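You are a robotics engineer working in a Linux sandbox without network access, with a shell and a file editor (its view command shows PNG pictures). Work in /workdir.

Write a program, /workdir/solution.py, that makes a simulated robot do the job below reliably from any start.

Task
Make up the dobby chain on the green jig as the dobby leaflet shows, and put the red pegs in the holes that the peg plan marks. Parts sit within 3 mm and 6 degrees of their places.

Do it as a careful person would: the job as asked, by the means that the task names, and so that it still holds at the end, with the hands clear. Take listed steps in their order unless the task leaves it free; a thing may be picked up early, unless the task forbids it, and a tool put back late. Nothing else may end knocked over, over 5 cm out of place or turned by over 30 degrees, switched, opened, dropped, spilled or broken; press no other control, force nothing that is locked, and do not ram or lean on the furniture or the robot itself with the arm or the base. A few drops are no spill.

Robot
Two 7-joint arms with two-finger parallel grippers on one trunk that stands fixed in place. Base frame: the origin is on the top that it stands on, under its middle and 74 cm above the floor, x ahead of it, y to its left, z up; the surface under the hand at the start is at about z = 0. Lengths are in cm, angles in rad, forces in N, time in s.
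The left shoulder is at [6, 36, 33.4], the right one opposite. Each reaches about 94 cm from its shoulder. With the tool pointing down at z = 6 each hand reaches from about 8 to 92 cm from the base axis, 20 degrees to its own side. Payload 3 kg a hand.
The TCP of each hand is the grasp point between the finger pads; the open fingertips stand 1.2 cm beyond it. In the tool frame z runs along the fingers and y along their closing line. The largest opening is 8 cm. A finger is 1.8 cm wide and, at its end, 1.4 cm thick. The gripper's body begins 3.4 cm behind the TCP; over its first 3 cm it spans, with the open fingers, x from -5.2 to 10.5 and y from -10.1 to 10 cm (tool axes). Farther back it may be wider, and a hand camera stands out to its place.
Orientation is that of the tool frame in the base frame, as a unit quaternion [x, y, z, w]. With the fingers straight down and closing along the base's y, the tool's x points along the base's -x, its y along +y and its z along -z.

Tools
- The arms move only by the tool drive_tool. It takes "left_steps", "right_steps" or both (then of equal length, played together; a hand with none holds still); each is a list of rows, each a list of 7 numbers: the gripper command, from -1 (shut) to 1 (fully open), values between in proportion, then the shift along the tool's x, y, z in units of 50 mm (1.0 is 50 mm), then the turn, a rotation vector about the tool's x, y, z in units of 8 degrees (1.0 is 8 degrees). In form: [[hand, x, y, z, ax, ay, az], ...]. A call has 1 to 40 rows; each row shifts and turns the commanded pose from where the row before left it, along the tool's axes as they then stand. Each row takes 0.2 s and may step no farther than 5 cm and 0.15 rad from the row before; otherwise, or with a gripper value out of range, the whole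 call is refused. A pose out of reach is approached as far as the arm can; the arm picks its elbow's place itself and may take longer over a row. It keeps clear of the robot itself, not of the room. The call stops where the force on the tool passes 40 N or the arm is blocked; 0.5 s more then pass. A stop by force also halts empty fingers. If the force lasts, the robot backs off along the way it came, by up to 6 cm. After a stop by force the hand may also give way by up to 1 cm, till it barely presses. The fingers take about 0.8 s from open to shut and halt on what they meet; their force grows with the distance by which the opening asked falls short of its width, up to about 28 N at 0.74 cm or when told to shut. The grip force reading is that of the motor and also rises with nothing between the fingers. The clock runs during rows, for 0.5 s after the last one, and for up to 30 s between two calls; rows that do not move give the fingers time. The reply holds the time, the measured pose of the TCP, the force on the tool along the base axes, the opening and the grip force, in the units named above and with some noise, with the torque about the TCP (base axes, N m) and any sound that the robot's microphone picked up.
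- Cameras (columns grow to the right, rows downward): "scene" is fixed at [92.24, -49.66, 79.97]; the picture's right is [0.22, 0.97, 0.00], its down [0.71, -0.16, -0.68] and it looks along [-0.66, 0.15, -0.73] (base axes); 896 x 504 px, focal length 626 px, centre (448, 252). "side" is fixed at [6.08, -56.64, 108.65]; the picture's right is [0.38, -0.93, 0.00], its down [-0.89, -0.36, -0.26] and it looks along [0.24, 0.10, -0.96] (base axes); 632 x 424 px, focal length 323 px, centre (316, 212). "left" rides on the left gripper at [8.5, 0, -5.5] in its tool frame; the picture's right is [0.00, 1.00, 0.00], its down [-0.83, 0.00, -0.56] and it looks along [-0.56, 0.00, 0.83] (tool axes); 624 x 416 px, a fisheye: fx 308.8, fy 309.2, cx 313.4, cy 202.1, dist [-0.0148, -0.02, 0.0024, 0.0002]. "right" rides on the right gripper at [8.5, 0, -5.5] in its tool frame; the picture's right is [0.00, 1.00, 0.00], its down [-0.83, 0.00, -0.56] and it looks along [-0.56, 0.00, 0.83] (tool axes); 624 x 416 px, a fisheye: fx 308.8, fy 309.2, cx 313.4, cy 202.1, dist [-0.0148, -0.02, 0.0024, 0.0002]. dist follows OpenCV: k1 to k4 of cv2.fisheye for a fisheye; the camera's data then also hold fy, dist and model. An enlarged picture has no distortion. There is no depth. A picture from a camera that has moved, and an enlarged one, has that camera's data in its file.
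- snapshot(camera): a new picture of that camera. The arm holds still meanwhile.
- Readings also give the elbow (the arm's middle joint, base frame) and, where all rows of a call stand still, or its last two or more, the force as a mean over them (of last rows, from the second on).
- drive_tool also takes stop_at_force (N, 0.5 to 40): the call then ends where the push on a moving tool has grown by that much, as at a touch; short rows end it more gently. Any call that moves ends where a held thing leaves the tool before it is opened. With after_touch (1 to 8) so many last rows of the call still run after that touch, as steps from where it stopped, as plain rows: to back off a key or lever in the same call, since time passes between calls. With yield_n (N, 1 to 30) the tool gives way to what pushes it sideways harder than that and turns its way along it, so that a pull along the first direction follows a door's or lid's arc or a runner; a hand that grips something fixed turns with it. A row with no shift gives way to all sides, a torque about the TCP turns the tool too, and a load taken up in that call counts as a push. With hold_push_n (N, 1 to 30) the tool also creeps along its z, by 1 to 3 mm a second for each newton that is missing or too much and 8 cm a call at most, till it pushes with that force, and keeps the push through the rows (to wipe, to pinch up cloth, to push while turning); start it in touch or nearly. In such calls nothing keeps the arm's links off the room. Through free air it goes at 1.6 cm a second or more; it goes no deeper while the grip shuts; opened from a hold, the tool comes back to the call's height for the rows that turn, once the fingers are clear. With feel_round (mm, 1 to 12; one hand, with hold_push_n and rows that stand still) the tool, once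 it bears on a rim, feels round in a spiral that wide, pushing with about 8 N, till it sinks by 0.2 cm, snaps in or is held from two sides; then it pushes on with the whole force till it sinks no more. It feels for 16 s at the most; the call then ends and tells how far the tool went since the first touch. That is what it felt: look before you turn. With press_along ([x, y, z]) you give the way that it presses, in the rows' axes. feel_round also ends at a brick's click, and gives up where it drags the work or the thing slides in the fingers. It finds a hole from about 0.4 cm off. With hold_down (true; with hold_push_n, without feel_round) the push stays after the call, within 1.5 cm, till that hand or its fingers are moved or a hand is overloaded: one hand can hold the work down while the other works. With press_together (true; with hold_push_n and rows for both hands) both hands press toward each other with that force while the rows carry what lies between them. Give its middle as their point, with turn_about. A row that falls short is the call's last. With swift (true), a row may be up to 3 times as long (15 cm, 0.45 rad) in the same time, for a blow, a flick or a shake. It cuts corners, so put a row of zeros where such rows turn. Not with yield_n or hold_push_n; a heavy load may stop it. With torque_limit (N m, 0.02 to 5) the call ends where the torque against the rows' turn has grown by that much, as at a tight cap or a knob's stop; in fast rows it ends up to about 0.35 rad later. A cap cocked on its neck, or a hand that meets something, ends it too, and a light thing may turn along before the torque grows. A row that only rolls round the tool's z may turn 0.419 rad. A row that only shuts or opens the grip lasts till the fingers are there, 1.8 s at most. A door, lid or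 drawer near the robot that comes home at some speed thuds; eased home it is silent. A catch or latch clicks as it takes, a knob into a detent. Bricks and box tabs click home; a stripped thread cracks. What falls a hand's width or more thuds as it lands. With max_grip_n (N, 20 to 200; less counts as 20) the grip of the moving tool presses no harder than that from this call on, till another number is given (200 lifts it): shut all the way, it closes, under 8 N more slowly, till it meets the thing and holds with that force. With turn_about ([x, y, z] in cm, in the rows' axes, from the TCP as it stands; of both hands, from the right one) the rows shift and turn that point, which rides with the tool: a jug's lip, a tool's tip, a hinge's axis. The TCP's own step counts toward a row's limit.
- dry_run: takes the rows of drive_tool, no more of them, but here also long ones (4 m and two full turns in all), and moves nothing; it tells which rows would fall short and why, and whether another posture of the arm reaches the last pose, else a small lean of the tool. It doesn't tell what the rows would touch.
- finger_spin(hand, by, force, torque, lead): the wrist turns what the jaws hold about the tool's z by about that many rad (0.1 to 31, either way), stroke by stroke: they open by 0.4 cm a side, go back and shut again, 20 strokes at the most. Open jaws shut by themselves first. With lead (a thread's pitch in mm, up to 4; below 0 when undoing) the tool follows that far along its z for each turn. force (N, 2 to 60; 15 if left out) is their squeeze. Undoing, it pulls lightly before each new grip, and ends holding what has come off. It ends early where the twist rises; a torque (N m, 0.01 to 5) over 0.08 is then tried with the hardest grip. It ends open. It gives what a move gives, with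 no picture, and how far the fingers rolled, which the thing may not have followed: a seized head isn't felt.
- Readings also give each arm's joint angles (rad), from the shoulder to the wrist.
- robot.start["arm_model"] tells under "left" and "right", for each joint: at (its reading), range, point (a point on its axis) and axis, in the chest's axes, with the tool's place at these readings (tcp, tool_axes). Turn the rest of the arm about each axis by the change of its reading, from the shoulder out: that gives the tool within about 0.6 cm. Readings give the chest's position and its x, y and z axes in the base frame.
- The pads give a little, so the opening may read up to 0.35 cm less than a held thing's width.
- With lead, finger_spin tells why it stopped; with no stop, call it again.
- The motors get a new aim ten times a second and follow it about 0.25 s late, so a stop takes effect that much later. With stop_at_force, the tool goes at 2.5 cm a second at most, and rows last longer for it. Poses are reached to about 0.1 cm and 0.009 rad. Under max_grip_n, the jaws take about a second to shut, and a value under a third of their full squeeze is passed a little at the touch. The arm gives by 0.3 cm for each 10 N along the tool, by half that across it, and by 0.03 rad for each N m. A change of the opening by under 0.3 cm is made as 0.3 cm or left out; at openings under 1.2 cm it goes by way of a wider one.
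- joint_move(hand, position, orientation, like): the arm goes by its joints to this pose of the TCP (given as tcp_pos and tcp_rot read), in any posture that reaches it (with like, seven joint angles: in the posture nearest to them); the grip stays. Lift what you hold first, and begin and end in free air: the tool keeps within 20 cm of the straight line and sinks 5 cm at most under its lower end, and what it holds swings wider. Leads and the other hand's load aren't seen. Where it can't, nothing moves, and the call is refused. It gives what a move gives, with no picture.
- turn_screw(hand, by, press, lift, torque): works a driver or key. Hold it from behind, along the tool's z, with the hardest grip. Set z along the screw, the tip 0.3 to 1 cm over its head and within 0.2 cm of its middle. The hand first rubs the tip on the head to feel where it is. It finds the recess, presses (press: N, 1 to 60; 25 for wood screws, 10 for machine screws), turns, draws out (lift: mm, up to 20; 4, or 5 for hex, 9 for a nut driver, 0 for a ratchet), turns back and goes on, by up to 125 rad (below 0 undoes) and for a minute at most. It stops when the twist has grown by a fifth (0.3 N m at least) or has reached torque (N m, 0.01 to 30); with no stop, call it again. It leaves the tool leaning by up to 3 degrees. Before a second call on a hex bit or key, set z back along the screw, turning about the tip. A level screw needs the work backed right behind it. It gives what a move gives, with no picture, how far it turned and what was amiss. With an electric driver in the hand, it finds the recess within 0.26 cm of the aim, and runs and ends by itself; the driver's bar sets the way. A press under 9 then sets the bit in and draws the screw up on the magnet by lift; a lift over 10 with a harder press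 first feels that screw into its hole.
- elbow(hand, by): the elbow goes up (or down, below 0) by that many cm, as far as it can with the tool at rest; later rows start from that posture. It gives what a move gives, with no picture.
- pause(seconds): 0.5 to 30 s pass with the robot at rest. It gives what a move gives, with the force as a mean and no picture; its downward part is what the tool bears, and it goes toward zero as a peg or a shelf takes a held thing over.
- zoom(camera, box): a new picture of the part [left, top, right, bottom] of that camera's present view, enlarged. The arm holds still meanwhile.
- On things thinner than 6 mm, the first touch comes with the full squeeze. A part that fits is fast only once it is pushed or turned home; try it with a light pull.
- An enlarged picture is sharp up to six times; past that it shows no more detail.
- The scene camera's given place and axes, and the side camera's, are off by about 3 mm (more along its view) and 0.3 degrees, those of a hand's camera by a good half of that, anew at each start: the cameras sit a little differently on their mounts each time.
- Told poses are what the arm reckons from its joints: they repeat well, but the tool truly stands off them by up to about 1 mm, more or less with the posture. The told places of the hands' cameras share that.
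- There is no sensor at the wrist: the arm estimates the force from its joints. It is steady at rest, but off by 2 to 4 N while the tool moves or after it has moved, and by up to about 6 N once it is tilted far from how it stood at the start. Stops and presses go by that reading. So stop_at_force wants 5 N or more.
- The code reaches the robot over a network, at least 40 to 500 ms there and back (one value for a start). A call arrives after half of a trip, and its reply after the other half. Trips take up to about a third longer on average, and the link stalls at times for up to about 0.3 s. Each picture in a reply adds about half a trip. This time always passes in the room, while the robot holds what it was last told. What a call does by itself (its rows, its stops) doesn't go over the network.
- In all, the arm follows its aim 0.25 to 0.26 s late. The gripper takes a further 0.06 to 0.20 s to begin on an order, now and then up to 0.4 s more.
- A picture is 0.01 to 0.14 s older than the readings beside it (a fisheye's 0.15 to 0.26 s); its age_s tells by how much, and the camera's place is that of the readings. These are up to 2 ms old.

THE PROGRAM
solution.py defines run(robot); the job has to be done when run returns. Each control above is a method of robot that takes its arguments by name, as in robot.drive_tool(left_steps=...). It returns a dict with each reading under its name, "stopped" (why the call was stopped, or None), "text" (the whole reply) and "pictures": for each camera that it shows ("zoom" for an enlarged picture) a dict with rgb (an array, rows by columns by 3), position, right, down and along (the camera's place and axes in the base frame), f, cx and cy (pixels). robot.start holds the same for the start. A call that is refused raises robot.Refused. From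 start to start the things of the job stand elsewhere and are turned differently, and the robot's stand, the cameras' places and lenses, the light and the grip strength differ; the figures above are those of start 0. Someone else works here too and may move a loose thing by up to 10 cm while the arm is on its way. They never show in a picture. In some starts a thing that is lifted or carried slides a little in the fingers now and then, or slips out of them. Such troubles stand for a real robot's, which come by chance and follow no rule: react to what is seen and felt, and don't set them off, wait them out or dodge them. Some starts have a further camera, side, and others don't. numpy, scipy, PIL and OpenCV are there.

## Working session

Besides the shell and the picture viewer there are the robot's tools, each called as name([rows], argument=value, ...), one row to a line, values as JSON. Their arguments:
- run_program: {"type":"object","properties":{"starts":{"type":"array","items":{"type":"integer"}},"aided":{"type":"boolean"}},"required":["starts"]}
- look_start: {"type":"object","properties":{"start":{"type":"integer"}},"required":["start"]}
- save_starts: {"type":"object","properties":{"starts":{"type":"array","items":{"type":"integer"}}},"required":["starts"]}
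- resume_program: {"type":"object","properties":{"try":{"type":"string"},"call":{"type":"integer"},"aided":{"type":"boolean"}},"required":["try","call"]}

Start 0 reads:
time: 0.0
left_tcp_pos: [55.37, -7.91, 33.29]
left_tcp_rot: [0.0, 1.0, 0.0, -0.001]
left_contact_force: [0.0, 0.0, 0.0]
left_wrist_torque: [0.0, 0.0, 0.0]
left_width: 8.0
left_grasp_force: 0.1
left_joint angles: [0.637, 0.351, 0.105, 1.593, -0.038, 1.201, 0.75]
left_elbow: [20.41, 24.3, 60.33]
right_tcp_pos: [6.95, -78.02, 24.37]
right_tcp_rot: [0.0, 1.0, -0.001, 0.0]
right_contact_force: [0.0, 0.0, 0.0]
right_wrist_torque: [0.0, 0.0, 0.0]
right_width: 8.0
right_grasp_force: 0.1
right_joint angles: [-1.513, -0.255, -0.035, 2.602, -0.012, 0.792, -1.538]
right_elbow: [5.69, -36.0, 66.1]
chest position: [0.01, 0.02, 33.42]
chest axes: [[1.0, 0.0, 0.0], [0.0, 1.0, 0.0], [0.0, 0.0, 1.0]]
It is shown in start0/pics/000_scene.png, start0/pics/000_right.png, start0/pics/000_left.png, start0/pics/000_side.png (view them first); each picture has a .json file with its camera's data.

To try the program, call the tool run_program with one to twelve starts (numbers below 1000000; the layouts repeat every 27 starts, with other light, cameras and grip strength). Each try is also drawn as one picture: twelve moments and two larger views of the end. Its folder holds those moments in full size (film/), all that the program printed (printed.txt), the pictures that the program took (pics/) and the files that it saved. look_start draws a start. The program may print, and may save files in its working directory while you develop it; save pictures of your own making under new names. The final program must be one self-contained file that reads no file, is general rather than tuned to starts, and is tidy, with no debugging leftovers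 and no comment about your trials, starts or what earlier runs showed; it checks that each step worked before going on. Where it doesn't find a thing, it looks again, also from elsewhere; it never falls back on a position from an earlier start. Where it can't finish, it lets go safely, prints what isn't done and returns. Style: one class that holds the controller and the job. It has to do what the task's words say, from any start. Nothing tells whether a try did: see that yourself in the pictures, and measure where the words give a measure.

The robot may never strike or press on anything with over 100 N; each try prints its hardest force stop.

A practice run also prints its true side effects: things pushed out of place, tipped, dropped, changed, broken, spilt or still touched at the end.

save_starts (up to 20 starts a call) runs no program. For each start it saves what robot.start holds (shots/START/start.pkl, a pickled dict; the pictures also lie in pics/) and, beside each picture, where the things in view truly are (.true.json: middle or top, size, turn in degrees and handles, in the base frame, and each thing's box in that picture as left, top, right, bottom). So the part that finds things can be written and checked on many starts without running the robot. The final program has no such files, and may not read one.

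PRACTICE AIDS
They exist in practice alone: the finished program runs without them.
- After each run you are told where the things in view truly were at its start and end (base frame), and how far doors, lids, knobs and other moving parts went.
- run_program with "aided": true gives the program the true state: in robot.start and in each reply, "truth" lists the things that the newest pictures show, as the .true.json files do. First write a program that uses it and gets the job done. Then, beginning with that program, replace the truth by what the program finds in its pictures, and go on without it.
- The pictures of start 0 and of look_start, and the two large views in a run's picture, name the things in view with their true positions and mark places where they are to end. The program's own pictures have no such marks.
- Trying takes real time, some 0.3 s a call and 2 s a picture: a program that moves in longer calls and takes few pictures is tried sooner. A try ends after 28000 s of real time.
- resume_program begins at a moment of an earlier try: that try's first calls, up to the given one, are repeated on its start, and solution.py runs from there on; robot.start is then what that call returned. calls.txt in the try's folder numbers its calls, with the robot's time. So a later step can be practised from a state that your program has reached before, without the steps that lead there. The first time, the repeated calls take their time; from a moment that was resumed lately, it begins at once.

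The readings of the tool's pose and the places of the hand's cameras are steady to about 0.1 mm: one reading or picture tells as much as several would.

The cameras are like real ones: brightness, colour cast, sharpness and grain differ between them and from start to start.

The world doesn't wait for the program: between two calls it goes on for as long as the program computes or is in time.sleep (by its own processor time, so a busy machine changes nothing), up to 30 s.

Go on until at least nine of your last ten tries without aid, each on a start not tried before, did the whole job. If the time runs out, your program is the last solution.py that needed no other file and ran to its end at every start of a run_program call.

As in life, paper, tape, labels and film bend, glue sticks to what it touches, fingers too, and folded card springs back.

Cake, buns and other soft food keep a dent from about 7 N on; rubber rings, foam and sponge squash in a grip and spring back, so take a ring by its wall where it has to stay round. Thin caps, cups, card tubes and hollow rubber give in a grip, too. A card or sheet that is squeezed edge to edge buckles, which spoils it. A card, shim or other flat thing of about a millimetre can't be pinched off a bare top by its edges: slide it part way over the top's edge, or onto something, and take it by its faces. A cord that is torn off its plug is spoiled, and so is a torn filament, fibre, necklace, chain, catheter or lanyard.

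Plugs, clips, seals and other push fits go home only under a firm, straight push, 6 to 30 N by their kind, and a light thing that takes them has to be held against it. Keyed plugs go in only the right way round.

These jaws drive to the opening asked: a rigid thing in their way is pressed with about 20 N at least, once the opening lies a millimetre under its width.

```bash
cd /workdir; ls -laR . | head -50; cat start0/pics/*.json; nproc; free -g; python3 -c "import sys, cv2, numpy, scipy; print(sys.version, cv2.__version__, numpy.__version__, scipy.__version__)"
```

```text
.:
total 16
drwxr-xr-x  4 agent agent 4096 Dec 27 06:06 .
drwxr-xr-x 22 root  root  4096 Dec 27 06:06 ..
drwxr-xr-x  2 agent agent 4096 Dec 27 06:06 pics
drwxr-xr-x  3 agent agent 4096 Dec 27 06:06 start0

./pics:
total 8
drwxr-xr-x 2 agent agent 4096 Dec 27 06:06 .
drwxr-xr-x 4 agent agent 4096 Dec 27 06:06 ..

./start0:
total 12
drwxr-xr-x 3 agent agent 4096 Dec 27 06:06 .
drwxr-xr-x 4 agent agent 4096 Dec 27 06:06 ..
drwxr-xr-x 2 agent agent 4096 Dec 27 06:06 pics

./start0/pics:
total 1788
drwxr-xr-x 2 agent agent   4096 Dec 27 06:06 .
drwxr-xr-x 3 agent agent   4096 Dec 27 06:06 ..
-rw-r--r-- 1 agent agent    268 Jan  1  1970 000_left.json
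-rw-r--r-- 1 agent agent 388291 Jan  1  1970 000_left.png
-rw-r--r-- 1 agent agent    269 Jan  1  1970 000_right.json
-rw-r--r-- 1 agent agent 354178 Jan  1  1970 000_right.png
-rw-r--r-- 1 agent agent    194 Jan  1  1970 000_scene.json
-rw-r--r-- 1 agent agent 625480 Jan  1  1970 000_scene.png
-rw-r--r-- 1 agent agent    196 Jan  1  1970 000_side.json
-rw-r--r-- 1 agent agent 430328 Jan  1  1970 000_side.png
{"position": [46.88, -7.89, 38.85], "right": [-0.0008, 1.0, -0.0002], "down": [0.8274, 0.0007, 0.5617], "along": [0.5617, 0.0001, -0.8274], "f": 308.8, "cx": 313.4, "cy": 202.1, "fy": 309.2, "dist": [-0.0148, -0.02, 0.0024, 0.0002], "model": "fisheye", "age_s": 0.179}{"position": [-1.59, -78.01, 29.84], "right": [0.0004, 1.0, -0.0028], "down": [0.8262, 0.0013, 0.5633], "along": [0.5633, -0.0025, -0.8262], "f": 308.8, "cx": 313.4, "cy": 202.1, "fy": 309.2, "dist": [-0.0148, -0.02, 0.0024, 0.0002], "model": "fisheye", "age_s": 0.257}{"position": [92.24, -49.66, 79.97], "right": [0.2234, 0.9747, 0.0], "down": [0.714, -0.1636, -0.6808], "along": [-0.6636, 0.1521, -0.7325], "f": 625.9, "cx": 448.0, "cy": 252.0, "age_s": 0.103}{"position": [6.08, -56.64, 108.65], "right": [0.3757, -0.9267, 0.0], "down": [-0.8941, -0.3625, -0.2631], "along": [0.2438, 0.0988, -0.9648], "f": 323.3, "cx": 316.0, "cy": 212.0, "age_s": 0.125}2
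               total        used        free      shared  buff/cache   available
Mem:               3           0           3           0           0           3
Swap:              0           0           0
3.13.15 (main, Aug  5 2026, 12:25:43) [GCC 15.3.0] 4.12.0 2.3.5 1.16.1
```

View /workdir/start0/pics/000_scene.png

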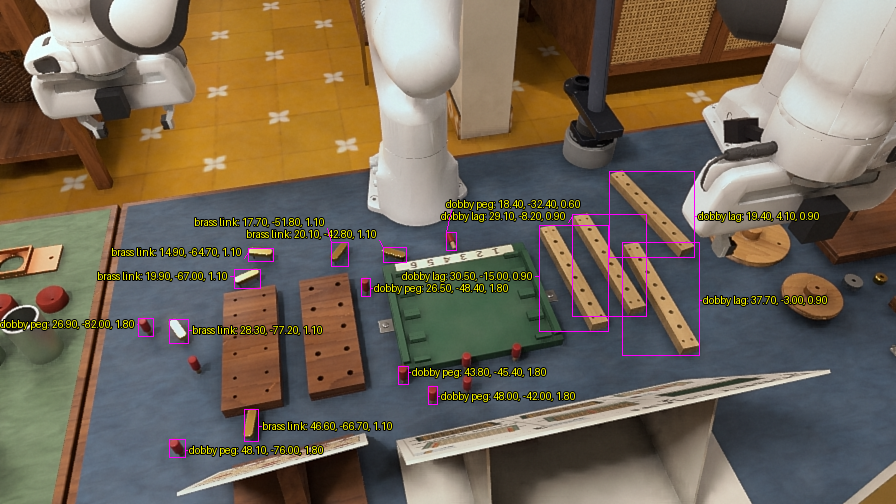

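View /workdir/start0/pics/000_left.png

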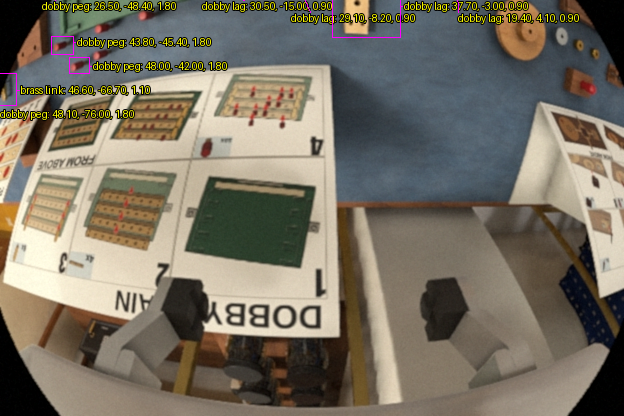

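View /workdir/start0/pics/000_right.png

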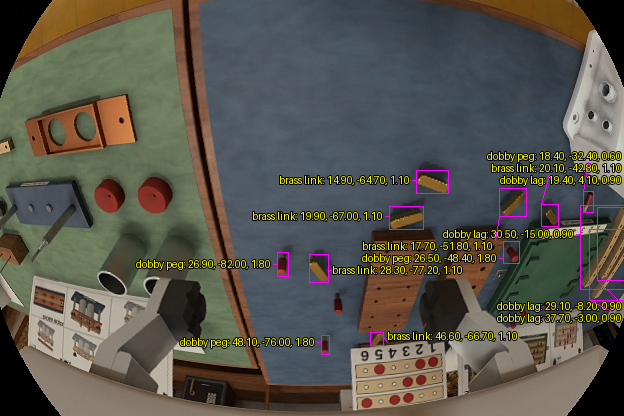

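View /workdir/start0/pics/000_side.png

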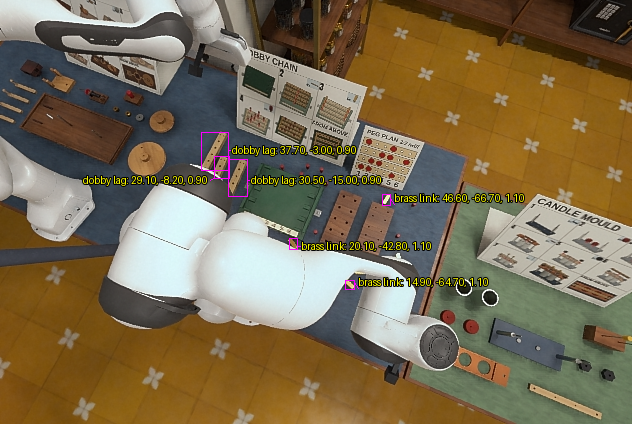

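save_starts(starts=[0,1,2,3,4,5,6,7,8,9,10,11,12,13])

```text
shots/0: start.pkl, pics/000_scene.true.json, pics/000_right.true.json, pics/000_left.true.json, pics/000_side.true.json
shots/1: start.pkl, pics/000_scene.true.json, pics/000_right.true.json, pics/000_left.true.json, pics/000_side.true.json
shots/2: start.pkl, pics/000_scene.true.json, pics/000_right.true.json, pics/000_left.true.json, pics/000_side.true.json
shots/3: start.pkl, pics/000_scene.true.json, pics/000_right.true.json, pics/000_left.true.json, pics/000_side.true.json
shots/4: start.pkl, pics/000_scene.true.json, pics/000_right.true.json, pics/000_left.true.json, pics/000_side.true.json
shots/5: start.pkl, pics/000_scene.true.json, pics/000_right.true.json, pics/000_left.true.json, pics/000_side.true.json
shots/6: start.pkl, pics/000_scene.true.json, pics/000_right.true.json, pics/000_left.true.json, pics/000_side.true.json
shots/7: start.pkl, pics/000_scene.true.json, pics/000_right.true.json, pics/000_left.true.json, pics/000_side.true.json
shots/8: start.pkl, pics/000_scene.true.json, pics/000_right.true.json, pics/000_left.true.json, pics/000_side.true.json
shots/9: start.pkl, pics/000_scene.true.json, pics/000_right.true.json, pics/000_left.true.json, pics/000_side.true.json
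shots/10: start.pkl, pics/000_scene.true.json, pics/000_right.true.json, pics/000_left.true.json, pics/000_side.true.json
shots/11: start.pkl, pics/000_scene.true.json, pics/000_right.true.json, pics/000_left.true.json, pics/000_side.true.json
shots/12: start.pkl, pics/000_scene.true.json, pics/000_right.true.json, pics/000_left.true.json, pics/000_side.true.json
shots/13: start.pkl, pics/000_scene.true.json, pics/000_right.true.json, pics/000_left.true.json, pics/000_side.true.json
```

look_start(start=1)

```text
time: 0.0
left_tcp_pos: [60.21, 35.53, 28.48]
left_tcp_rot: [0.0, 1.0, 0.0, 0.0]
left_contact_force: [0.0, 0.0, 0.0]
left_wrist_torque: [0.0, 0.0, 0.0]
left_width: 8.0
left_grasp_force: 0.0
left_joint angles: [-0.024, 0.033, 0.033, 2.155, -0.002, 0.953, 0.009]
left_elbow: [15.3, 36.0, 64.72]
right_tcp_pos: [58.6, -22.72, 33.06]
right_tcp_rot: [0.0, 1.0, 0.0, 0.001]
right_contact_force: [0.0, 0.0, 0.0]
right_wrist_torque: [0.0, 0.0, 0.0]
right_width: 8.0
right_grasp_force: 0.1
right_joint angles: [0.168, -0.014, 0.079, 2.089, 0.002, 1.065, 0.246]
right_elbow: [13.6, -34.09, 65.1]
chest position: [-0.0, 0.02, 33.38]
chest axes: [[1.0, 0.0, 0.0], [0.0, 1.0, 0.0], [0.0, 0.0, 1.0]]
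pictures: runs/002_start1/pics/000_scene.png, runs/002_start1/pics/000_right.png, runs/002_start1/pics/000_left.png, runs/002_start1/pics/000_side.png
```

```bash
cd /workdir; ls -R shots/0 runs; python3 -c "
import pickle, json
s=pickle.load(open('shots/0/start.pkl','rb'))
for k,v in s.items():
    if k=='pictures':
        for c,p in v.items():
            print(c,{a:(b if a!='rgb' else b.shape) for a,b in p.items()})
    else: print(k,repr(v))
"; cat shots/0/pics/000_scene.true.json
```

```text
runs:
002_start1

runs/002_start1:
pics

runs/002_start1/pics:
000_left.json
000_left.png
000_right.json
000_right.png
000_scene.json
000_scene.png
000_side.json
000_side.png

shots/0:
pics
start.pkl

shots/0/pics:
000_left.json
000_left.png
000_left.true.json
000_right.json
000_right.png
000_right.true.json
000_scene.json
000_scene.png
000_scene.true.json
000_side.json
000_side.png
000_side.true.json
stopped None
text 'time: 0.0\nleft_tcp_pos: [55.37, -7.91, 33.29]\nleft_tcp_rot: [0.0, 1.0, 0.0, -0.001]\nleft_contact_force: [0.0, 0.0, 0.0]\nleft_wrist_torque: [0.0, 0.0, 0.0]\nleft_width: 8.0\nleft_grasp_force: 0.1\nleft_joint angles: [0.637, 0.351, 0.105, 1.593, -0.038, 1.201, 0.75]\nleft_elbow: [20.41, 24.3, 60.33]\nright_tcp_pos: [6.95, -78.02, 24.37]\nright_tcp_rot: [0.0, 1.0, -0.001, 0.0]\nright_contact_force: [0.0, 0.0, 0.0]\nright_wrist_torque: [0.0, 0.0, 0.0]\nright_width: 8.0\nright_grasp_force: 0.1\nright_joint angles: [-1.513, -0.255, -0.035, 2.602, -0.012, 0.792, -1.538]\nright_elbow: [5.69, -36.0, 66.1]\nchest position: [0.01, 0.02, 33.42]\nchest axes: [[1.0, 0.0, 0.0], [0.0, 1.0, 0.0], [0.0, 0.0, 1.0]]'
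time 0.0
left_tcp_pos [55.37, -7.91, 33.29]
left_tcp_rot [0.0, 1.0, 0.0, -0.001]
left_contact_force [0.0, 0.0, 0.0]
left_wrist_torque [0.0, 0.0, 0.0]
left_width 8.0
left_grasp_force 0.1
left_joint angles [0.637, 0.351, 0.105, 1.593, -0.038, 1.201, 0.75]
left_elbow [20.41, 24.3, 60.33]
right_tcp_pos [6.95, -78.02, 24.37]
right_tcp_rot [0.0, 1.0, -0.001, 0.0]
right_contact_force [0.0, 0.0, 0.0]
right_wrist_torque [0.0, 0.0, 0.0]
right_width 8.0
right_grasp_force 0.1
right_joint angles [-1.513, -0.255, -0.035, 2.602, -0.012, 0.792, -1.538]
right_elbow [5.69, -36.0, 66.1]
chest position [0.01, 0.02, 33.42]
chest axes [[1.0, 0.0, 0.0], [0.0, 1.0, 0.0], [0.0, 0.0, 1.0]]
scene {'position': array([ 92.24, -49.66,  79.97]), 'right': array([0.2234, 0.9747, 0.    ]), 'down': array([ 0.714 , -0.1636, -0.6808]), 'along': array([-0.6636,  0.1521, -0.7325]), 'f': 625.9, 'cx': 448.0, 'cy': 252.0, 'age_s': 0.103, 'rgb': (504, 896, 3)}
right {'position': array([ -1.59, -78.01,  29.84]), 'right': array([ 4.0e-04,  1.0e+00, -2.8e-03]), 'down': array([0.8262, 0.0013, 0.5633]), 'along': array([ 0.5633, -0.0025, -0.8262]), 'f': 308.8, 'cx': 313.4, 'cy': 202.1, 'fy': 309.2, 'dist': array([-0.0148, -0.02  ,  0.0024,  0.0002]), 'model': 'fisheye', 'age_s': 0.257, 'rgb': (416, 624, 3)}
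left {'position': array([46.88, -7.89, 38.85]), 'right': array([-8.e-04,  1.e+00, -2.e-04]), 'down': array([8.274e-01, 7.000e-04, 5.617e-01]), 'along': array([ 5.617e-01,  1.000e-04, -8.274e-01]), 'f': 308.8, 'cx': 313.4, 'cy': 202.1, 'fy': 309.2, 'dist': array([-0.0148, -0.02  ,  0.0024,  0.0002]), 'model': 'fisheye', 'age_s': 0.179, 'rgb': (416, 624, 3)}
side {'position': array([  6.08, -56.64, 108.65]), 'right': array([ 0.3757, -0.9267,  0.    ]), 'down': array([-0.8941, -0.3625, -0.2631]), 'along': array([ 0.2438,  0.0988, -0.9648]), 'f': 323.3, 'cx': 316.0, 'cy': 212.0, 'age_s': 0.125, 'rgb': (424, 632, 3)}
arm_model {'left': {'at': [0.63722, 0.35046, 0.10542, 1.59418, -0.03752, 1.20061, 0.75014], 'range': [[-2.86234, 2.86234], [-1.72788, 1.72788], [-2.86234, 2.86234], [0.10472, 3.03687], [-2.86234, 2.86234], [-0.57596, 3.12414], [-3.64774, 2.07694]], 'point': [[6.0, 36.0, 0.0], [6.0, 36.0, 0.0], [14.72, 29.55, 29.68], [20.4, 24.26, 26.87], [48.97, -1.94, 20.6], [48.97, -1.94, 20.6], [55.39, -7.93, 9.88]], 'axis': [[0.0, 0.0, -1.0], [0.595, 0.8037, 0.0], [-0.2759, 0.2042, -0.9392], [0.6711, 0.7405, -0.0361], [-0.6815, 0.6353, 0.3633], [0.6816, 0.7317, -0.0011], [0.002, -0.0004, 1.0]], 'slides': [False, False, False, False, False, False, False], 'tcp': [55.37, -7.93, -0.12], 'tool_axes': [[-1.0, -0.0003, 0.002], [-0.0003, 1.0, 0.0004], [-0.002, 0.0004, -1.0]]}, 'right': {'at': [-1.51372, -0.25517, -0.03508, 2.60176, -0.01257, 0.79255, -1.53816], 'range': [[-2.86234, 2.86234], [-1.72788, 1.72788], [-2.86234, 2.86234], [0.10472, 3.03687], [-2.86234, 2.86234], [-0.57596, 3.12414], [-3.64774, 2.07694]], 'point': [[6.0, -36.0, 0.0], [6.0, -36.0, 0.0], [5.55, -28.04, 30.58], [5.71, -36.02, 32.66], [6.66, -69.19, 11.65], [6.66, -69.19, 11.65], [6.94, -78.01, 0.97]], 'axis':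 [[0.0, 0.0, 1.0], [0.9984, 0.057, 0.0], [-0.0144, 0.252, 0.9676], [0.9997, 0.023, 0.0089], [0.0226, -0.7134, -0.7004], [0.9995, 0.0318, -0.0001], [0.0, -0.0022, -1.0]], 'slides': [False, False, False, False, False, False, False], 'tcp': [6.94, -78.03, -9.03], 'tool_axes': [[-1.0, 0.0009, 0.0], [0.0009, 1.0, -0.0022], [0.0, -0.0022, -1.0]]}}
{"time_s": 0.0, "things": [{"name": "dobby lag", "centre": [30.5, -15.0, 0.9], "size": [21.6, 2.6, 1.8], "yaw": 3.0, "tilt": 0, "foot_top_z": [0.0, 1.8], "box": [539, 225, 608, 331]}, {"name": "dobby lag", "centre": [29.1, -8.2, 0.9], "size": [21.6, 2.6, 1.8], "yaw": 3.0, "tilt": 0, "foot_top_z": [0.0, 1.8], "box": [572, 214, 646, 316]}, {"name": "dobby lag", "centre": [37.7, -3.0, 0.9], "size": [21.6, 2.6, 1.8], "yaw": 0.0, "tilt": 0, "foot_top_z": [0.0, 1.8], "box": [622, 242, 699, 355]}, {"name": "dobby lag", "centre": [19.4, 4.1, 0.9], "size": [21.6, 2.6, 1.8], "yaw": 10.0, "tilt": 0, "foot_top_z": [0.0, 1.8], "box": [609, 171, 694, 257]}, {"name": "brass link", "centre": [19.9, -67.0, 1.1], "size": [1.2, 4.0, 2.2], "yaw": -160.0, "tilt": 0, "foot_top_z": [0.0, 2.2], "box": [234, 269, 260, 288]}, {"name": "brass link", "centre": [20.1, -42.8, 1.1], "size": [1.2, 4.0, 2.2], "yaw": -33.0, "tilt": 0, "foot_top_z": [0.0, 2.2], "box": [383, 247, 406, 262]}, {"name": "brass link", "centre": [46.6, -66.7, 1.1], "size": [1.2, 4.0, 2.2], "yaw": 80.0, "tilt": 0, "foot_top_z": [0.0, 2.2], "box": [244, 409, 258, 441]}, {"name": "brass link", "centre": [17.7, -51.8, 1.1], "size": [1.2, 4.0, 2.2], "yaw": 53.0, "tilt": 0, "foot_top_z": [0.0, 2.2], "box": [331, 242, 348, 266]}, {"name": "brass link", "centre": [14.9, -64.7, 1.1], "size": [1.2, 4.0, 2.2], "yaw": -19.0, "tilt": 0, "foot_top_z": [0.0, 2.2], "box": [248, 248, 273, 261]}, {"name": "brass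 link", "centre": [28.3, -77.2, 1.1], "size": [1.2, 4.0, 2.2], "yaw": 118.0, "tilt": 0, "foot_top_z": [0.0, 2.2], "box": [169, 319, 188, 343]}, {"name": "dobby peg", "centre": [26.5, -48.4, 1.8], "size": [1.2, 1.2, 3.6], "yaw": -122.0, "tilt": 0, "foot_top_z": [0.0, 3.6], "box": [361, 278, 370, 296]}, {"name": "dobby peg", "centre": [18.4, -32.4, 0.6], "size": [1.2, 1.2, 3.6], "yaw": 94.0, "tilt": 90, "foot_top_z": [-0.2, 1.5], "box": [446, 232, 456, 250]}, {"name": "dobby peg", "centre": [43.8, -45.4, 1.8], "size": [1.2, 1.2, 3.6], "yaw": 15.0, "tilt": 0, "foot_top_z": [0.0, 3.6], "box": [398, 366, 408, 384]}, {"name": "dobby peg", "centre": [48.0, -42.0, 1.8], "size": [1.2, 1.2, 3.6], "yaw": 132.0, "tilt": 0, "foot_top_z": [0.0, 3.6], "box": [428, 386, 437, 404]}, {"name": "dobby peg", "centre": [48.1, -76.0, 1.8], "size": [1.2, 1.2, 3.6], "yaw": -118.0, "tilt": 0, "foot_top_z": [0.0, 3.6], "box": [169, 439, 185, 457]}, {"name": "dobby peg", "centre": [26.9, -82.0, 1.8], "size": [1.2, 1.2, 3.6], "yaw": 27.0, "tilt": 0, "foot_top_z": [0.0, 3.6], "box": [138, 318, 153, 336]}]}
```

View /workdir/runs/002_start1/pics/000_scene.png

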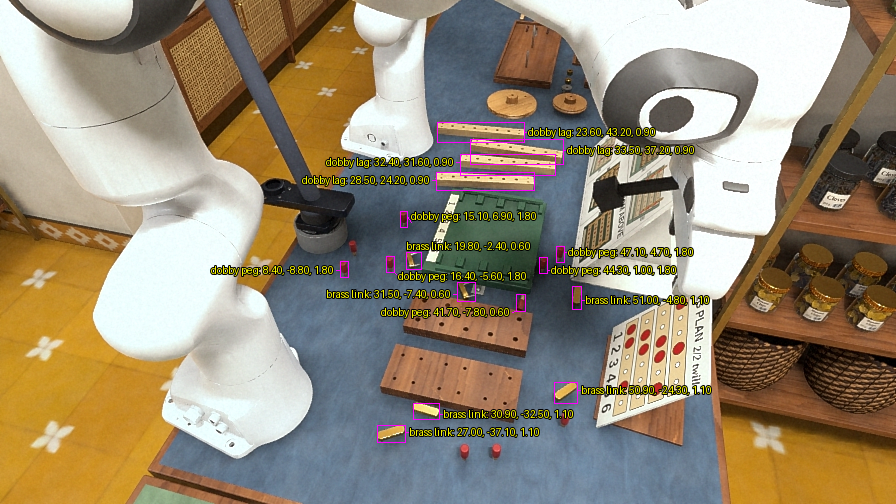

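View /workdir/runs/002_start1/pics/000_side.png

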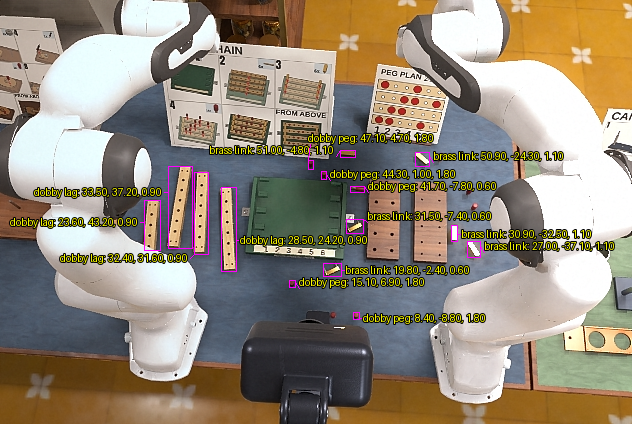

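save_starts(starts=[14,15,16,17,18,19,20,21,22,23,24,25,26,27,28,29])

```text
shots/14: start.pkl, pics/000_scene.true.json, pics/000_right.true.json, pics/000_left.true.json, pics/000_side.true.json
shots/15: start.pkl, pics/000_scene.true.json, pics/000_right.true.json, pics/000_left.true.json, pics/000_side.true.json
shots/16: start.pkl, pics/000_scene.true.json, pics/000_right.true.json, pics/000_left.true.json, pics/000_side.true.json
shots/17: start.pkl, pics/000_scene.true.json, pics/000_right.true.json, pics/000_left.true.json, pics/000_side.true.json
shots/18: start.pkl, pics/000_scene.true.json, pics/000_right.true.json, pics/000_left.true.json, pics/000_side.true.json
shots/19: start.pkl, pics/000_scene.true.json, pics/000_right.true.json, pics/000_left.true.json, pics/000_side.true.json
shots/20: start.pkl, pics/000_scene.true.json, pics/000_right.true.json, pics/000_left.true.json, pics/000_side.true.json
shots/21: start.pkl, pics/000_scene.true.json, pics/000_right.true.json, pics/000_left.true.json, pics/000_side.true.json
shots/22: start.pkl, pics/000_scene.true.json, pics/000_right.true.json, pics/000_left.true.json, pics/000_side.true.json
shots/23: start.pkl, pics/000_scene.true.json, pics/000_right.true.json, pics/000_left.true.json, pics/000_side.true.json
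shots/24: start.pkl, pics/000_scene.true.json, pics/000_right.true.json, pics/000_left.true.json, pics/000_side.true.json
shots/25: start.pkl, pics/000_scene.true.json, pics/000_right.true.json, pics/000_left.true.json, pics/000_side.true.json
shots/26: start.pkl, pics/000_scene.true.json, pics/000_right.true.json, pics/000_left.true.json, pics/000_side.true.json
shots/27: start.pkl, pics/000_scene.true.json, pics/000_right.true.json, pics/000_left.true.json, pics/000_side.true.json
shots/28: start.pkl, pics/000_scene.true.json, pics/000_right.true.json, pics/000_left.true.json, pics/000_side.true.json
shots/29: start.pkl, pics/000_scene.true.json, pics/000_right.true.json, pics/000_left.true.json, pics/000_side.true.json
```

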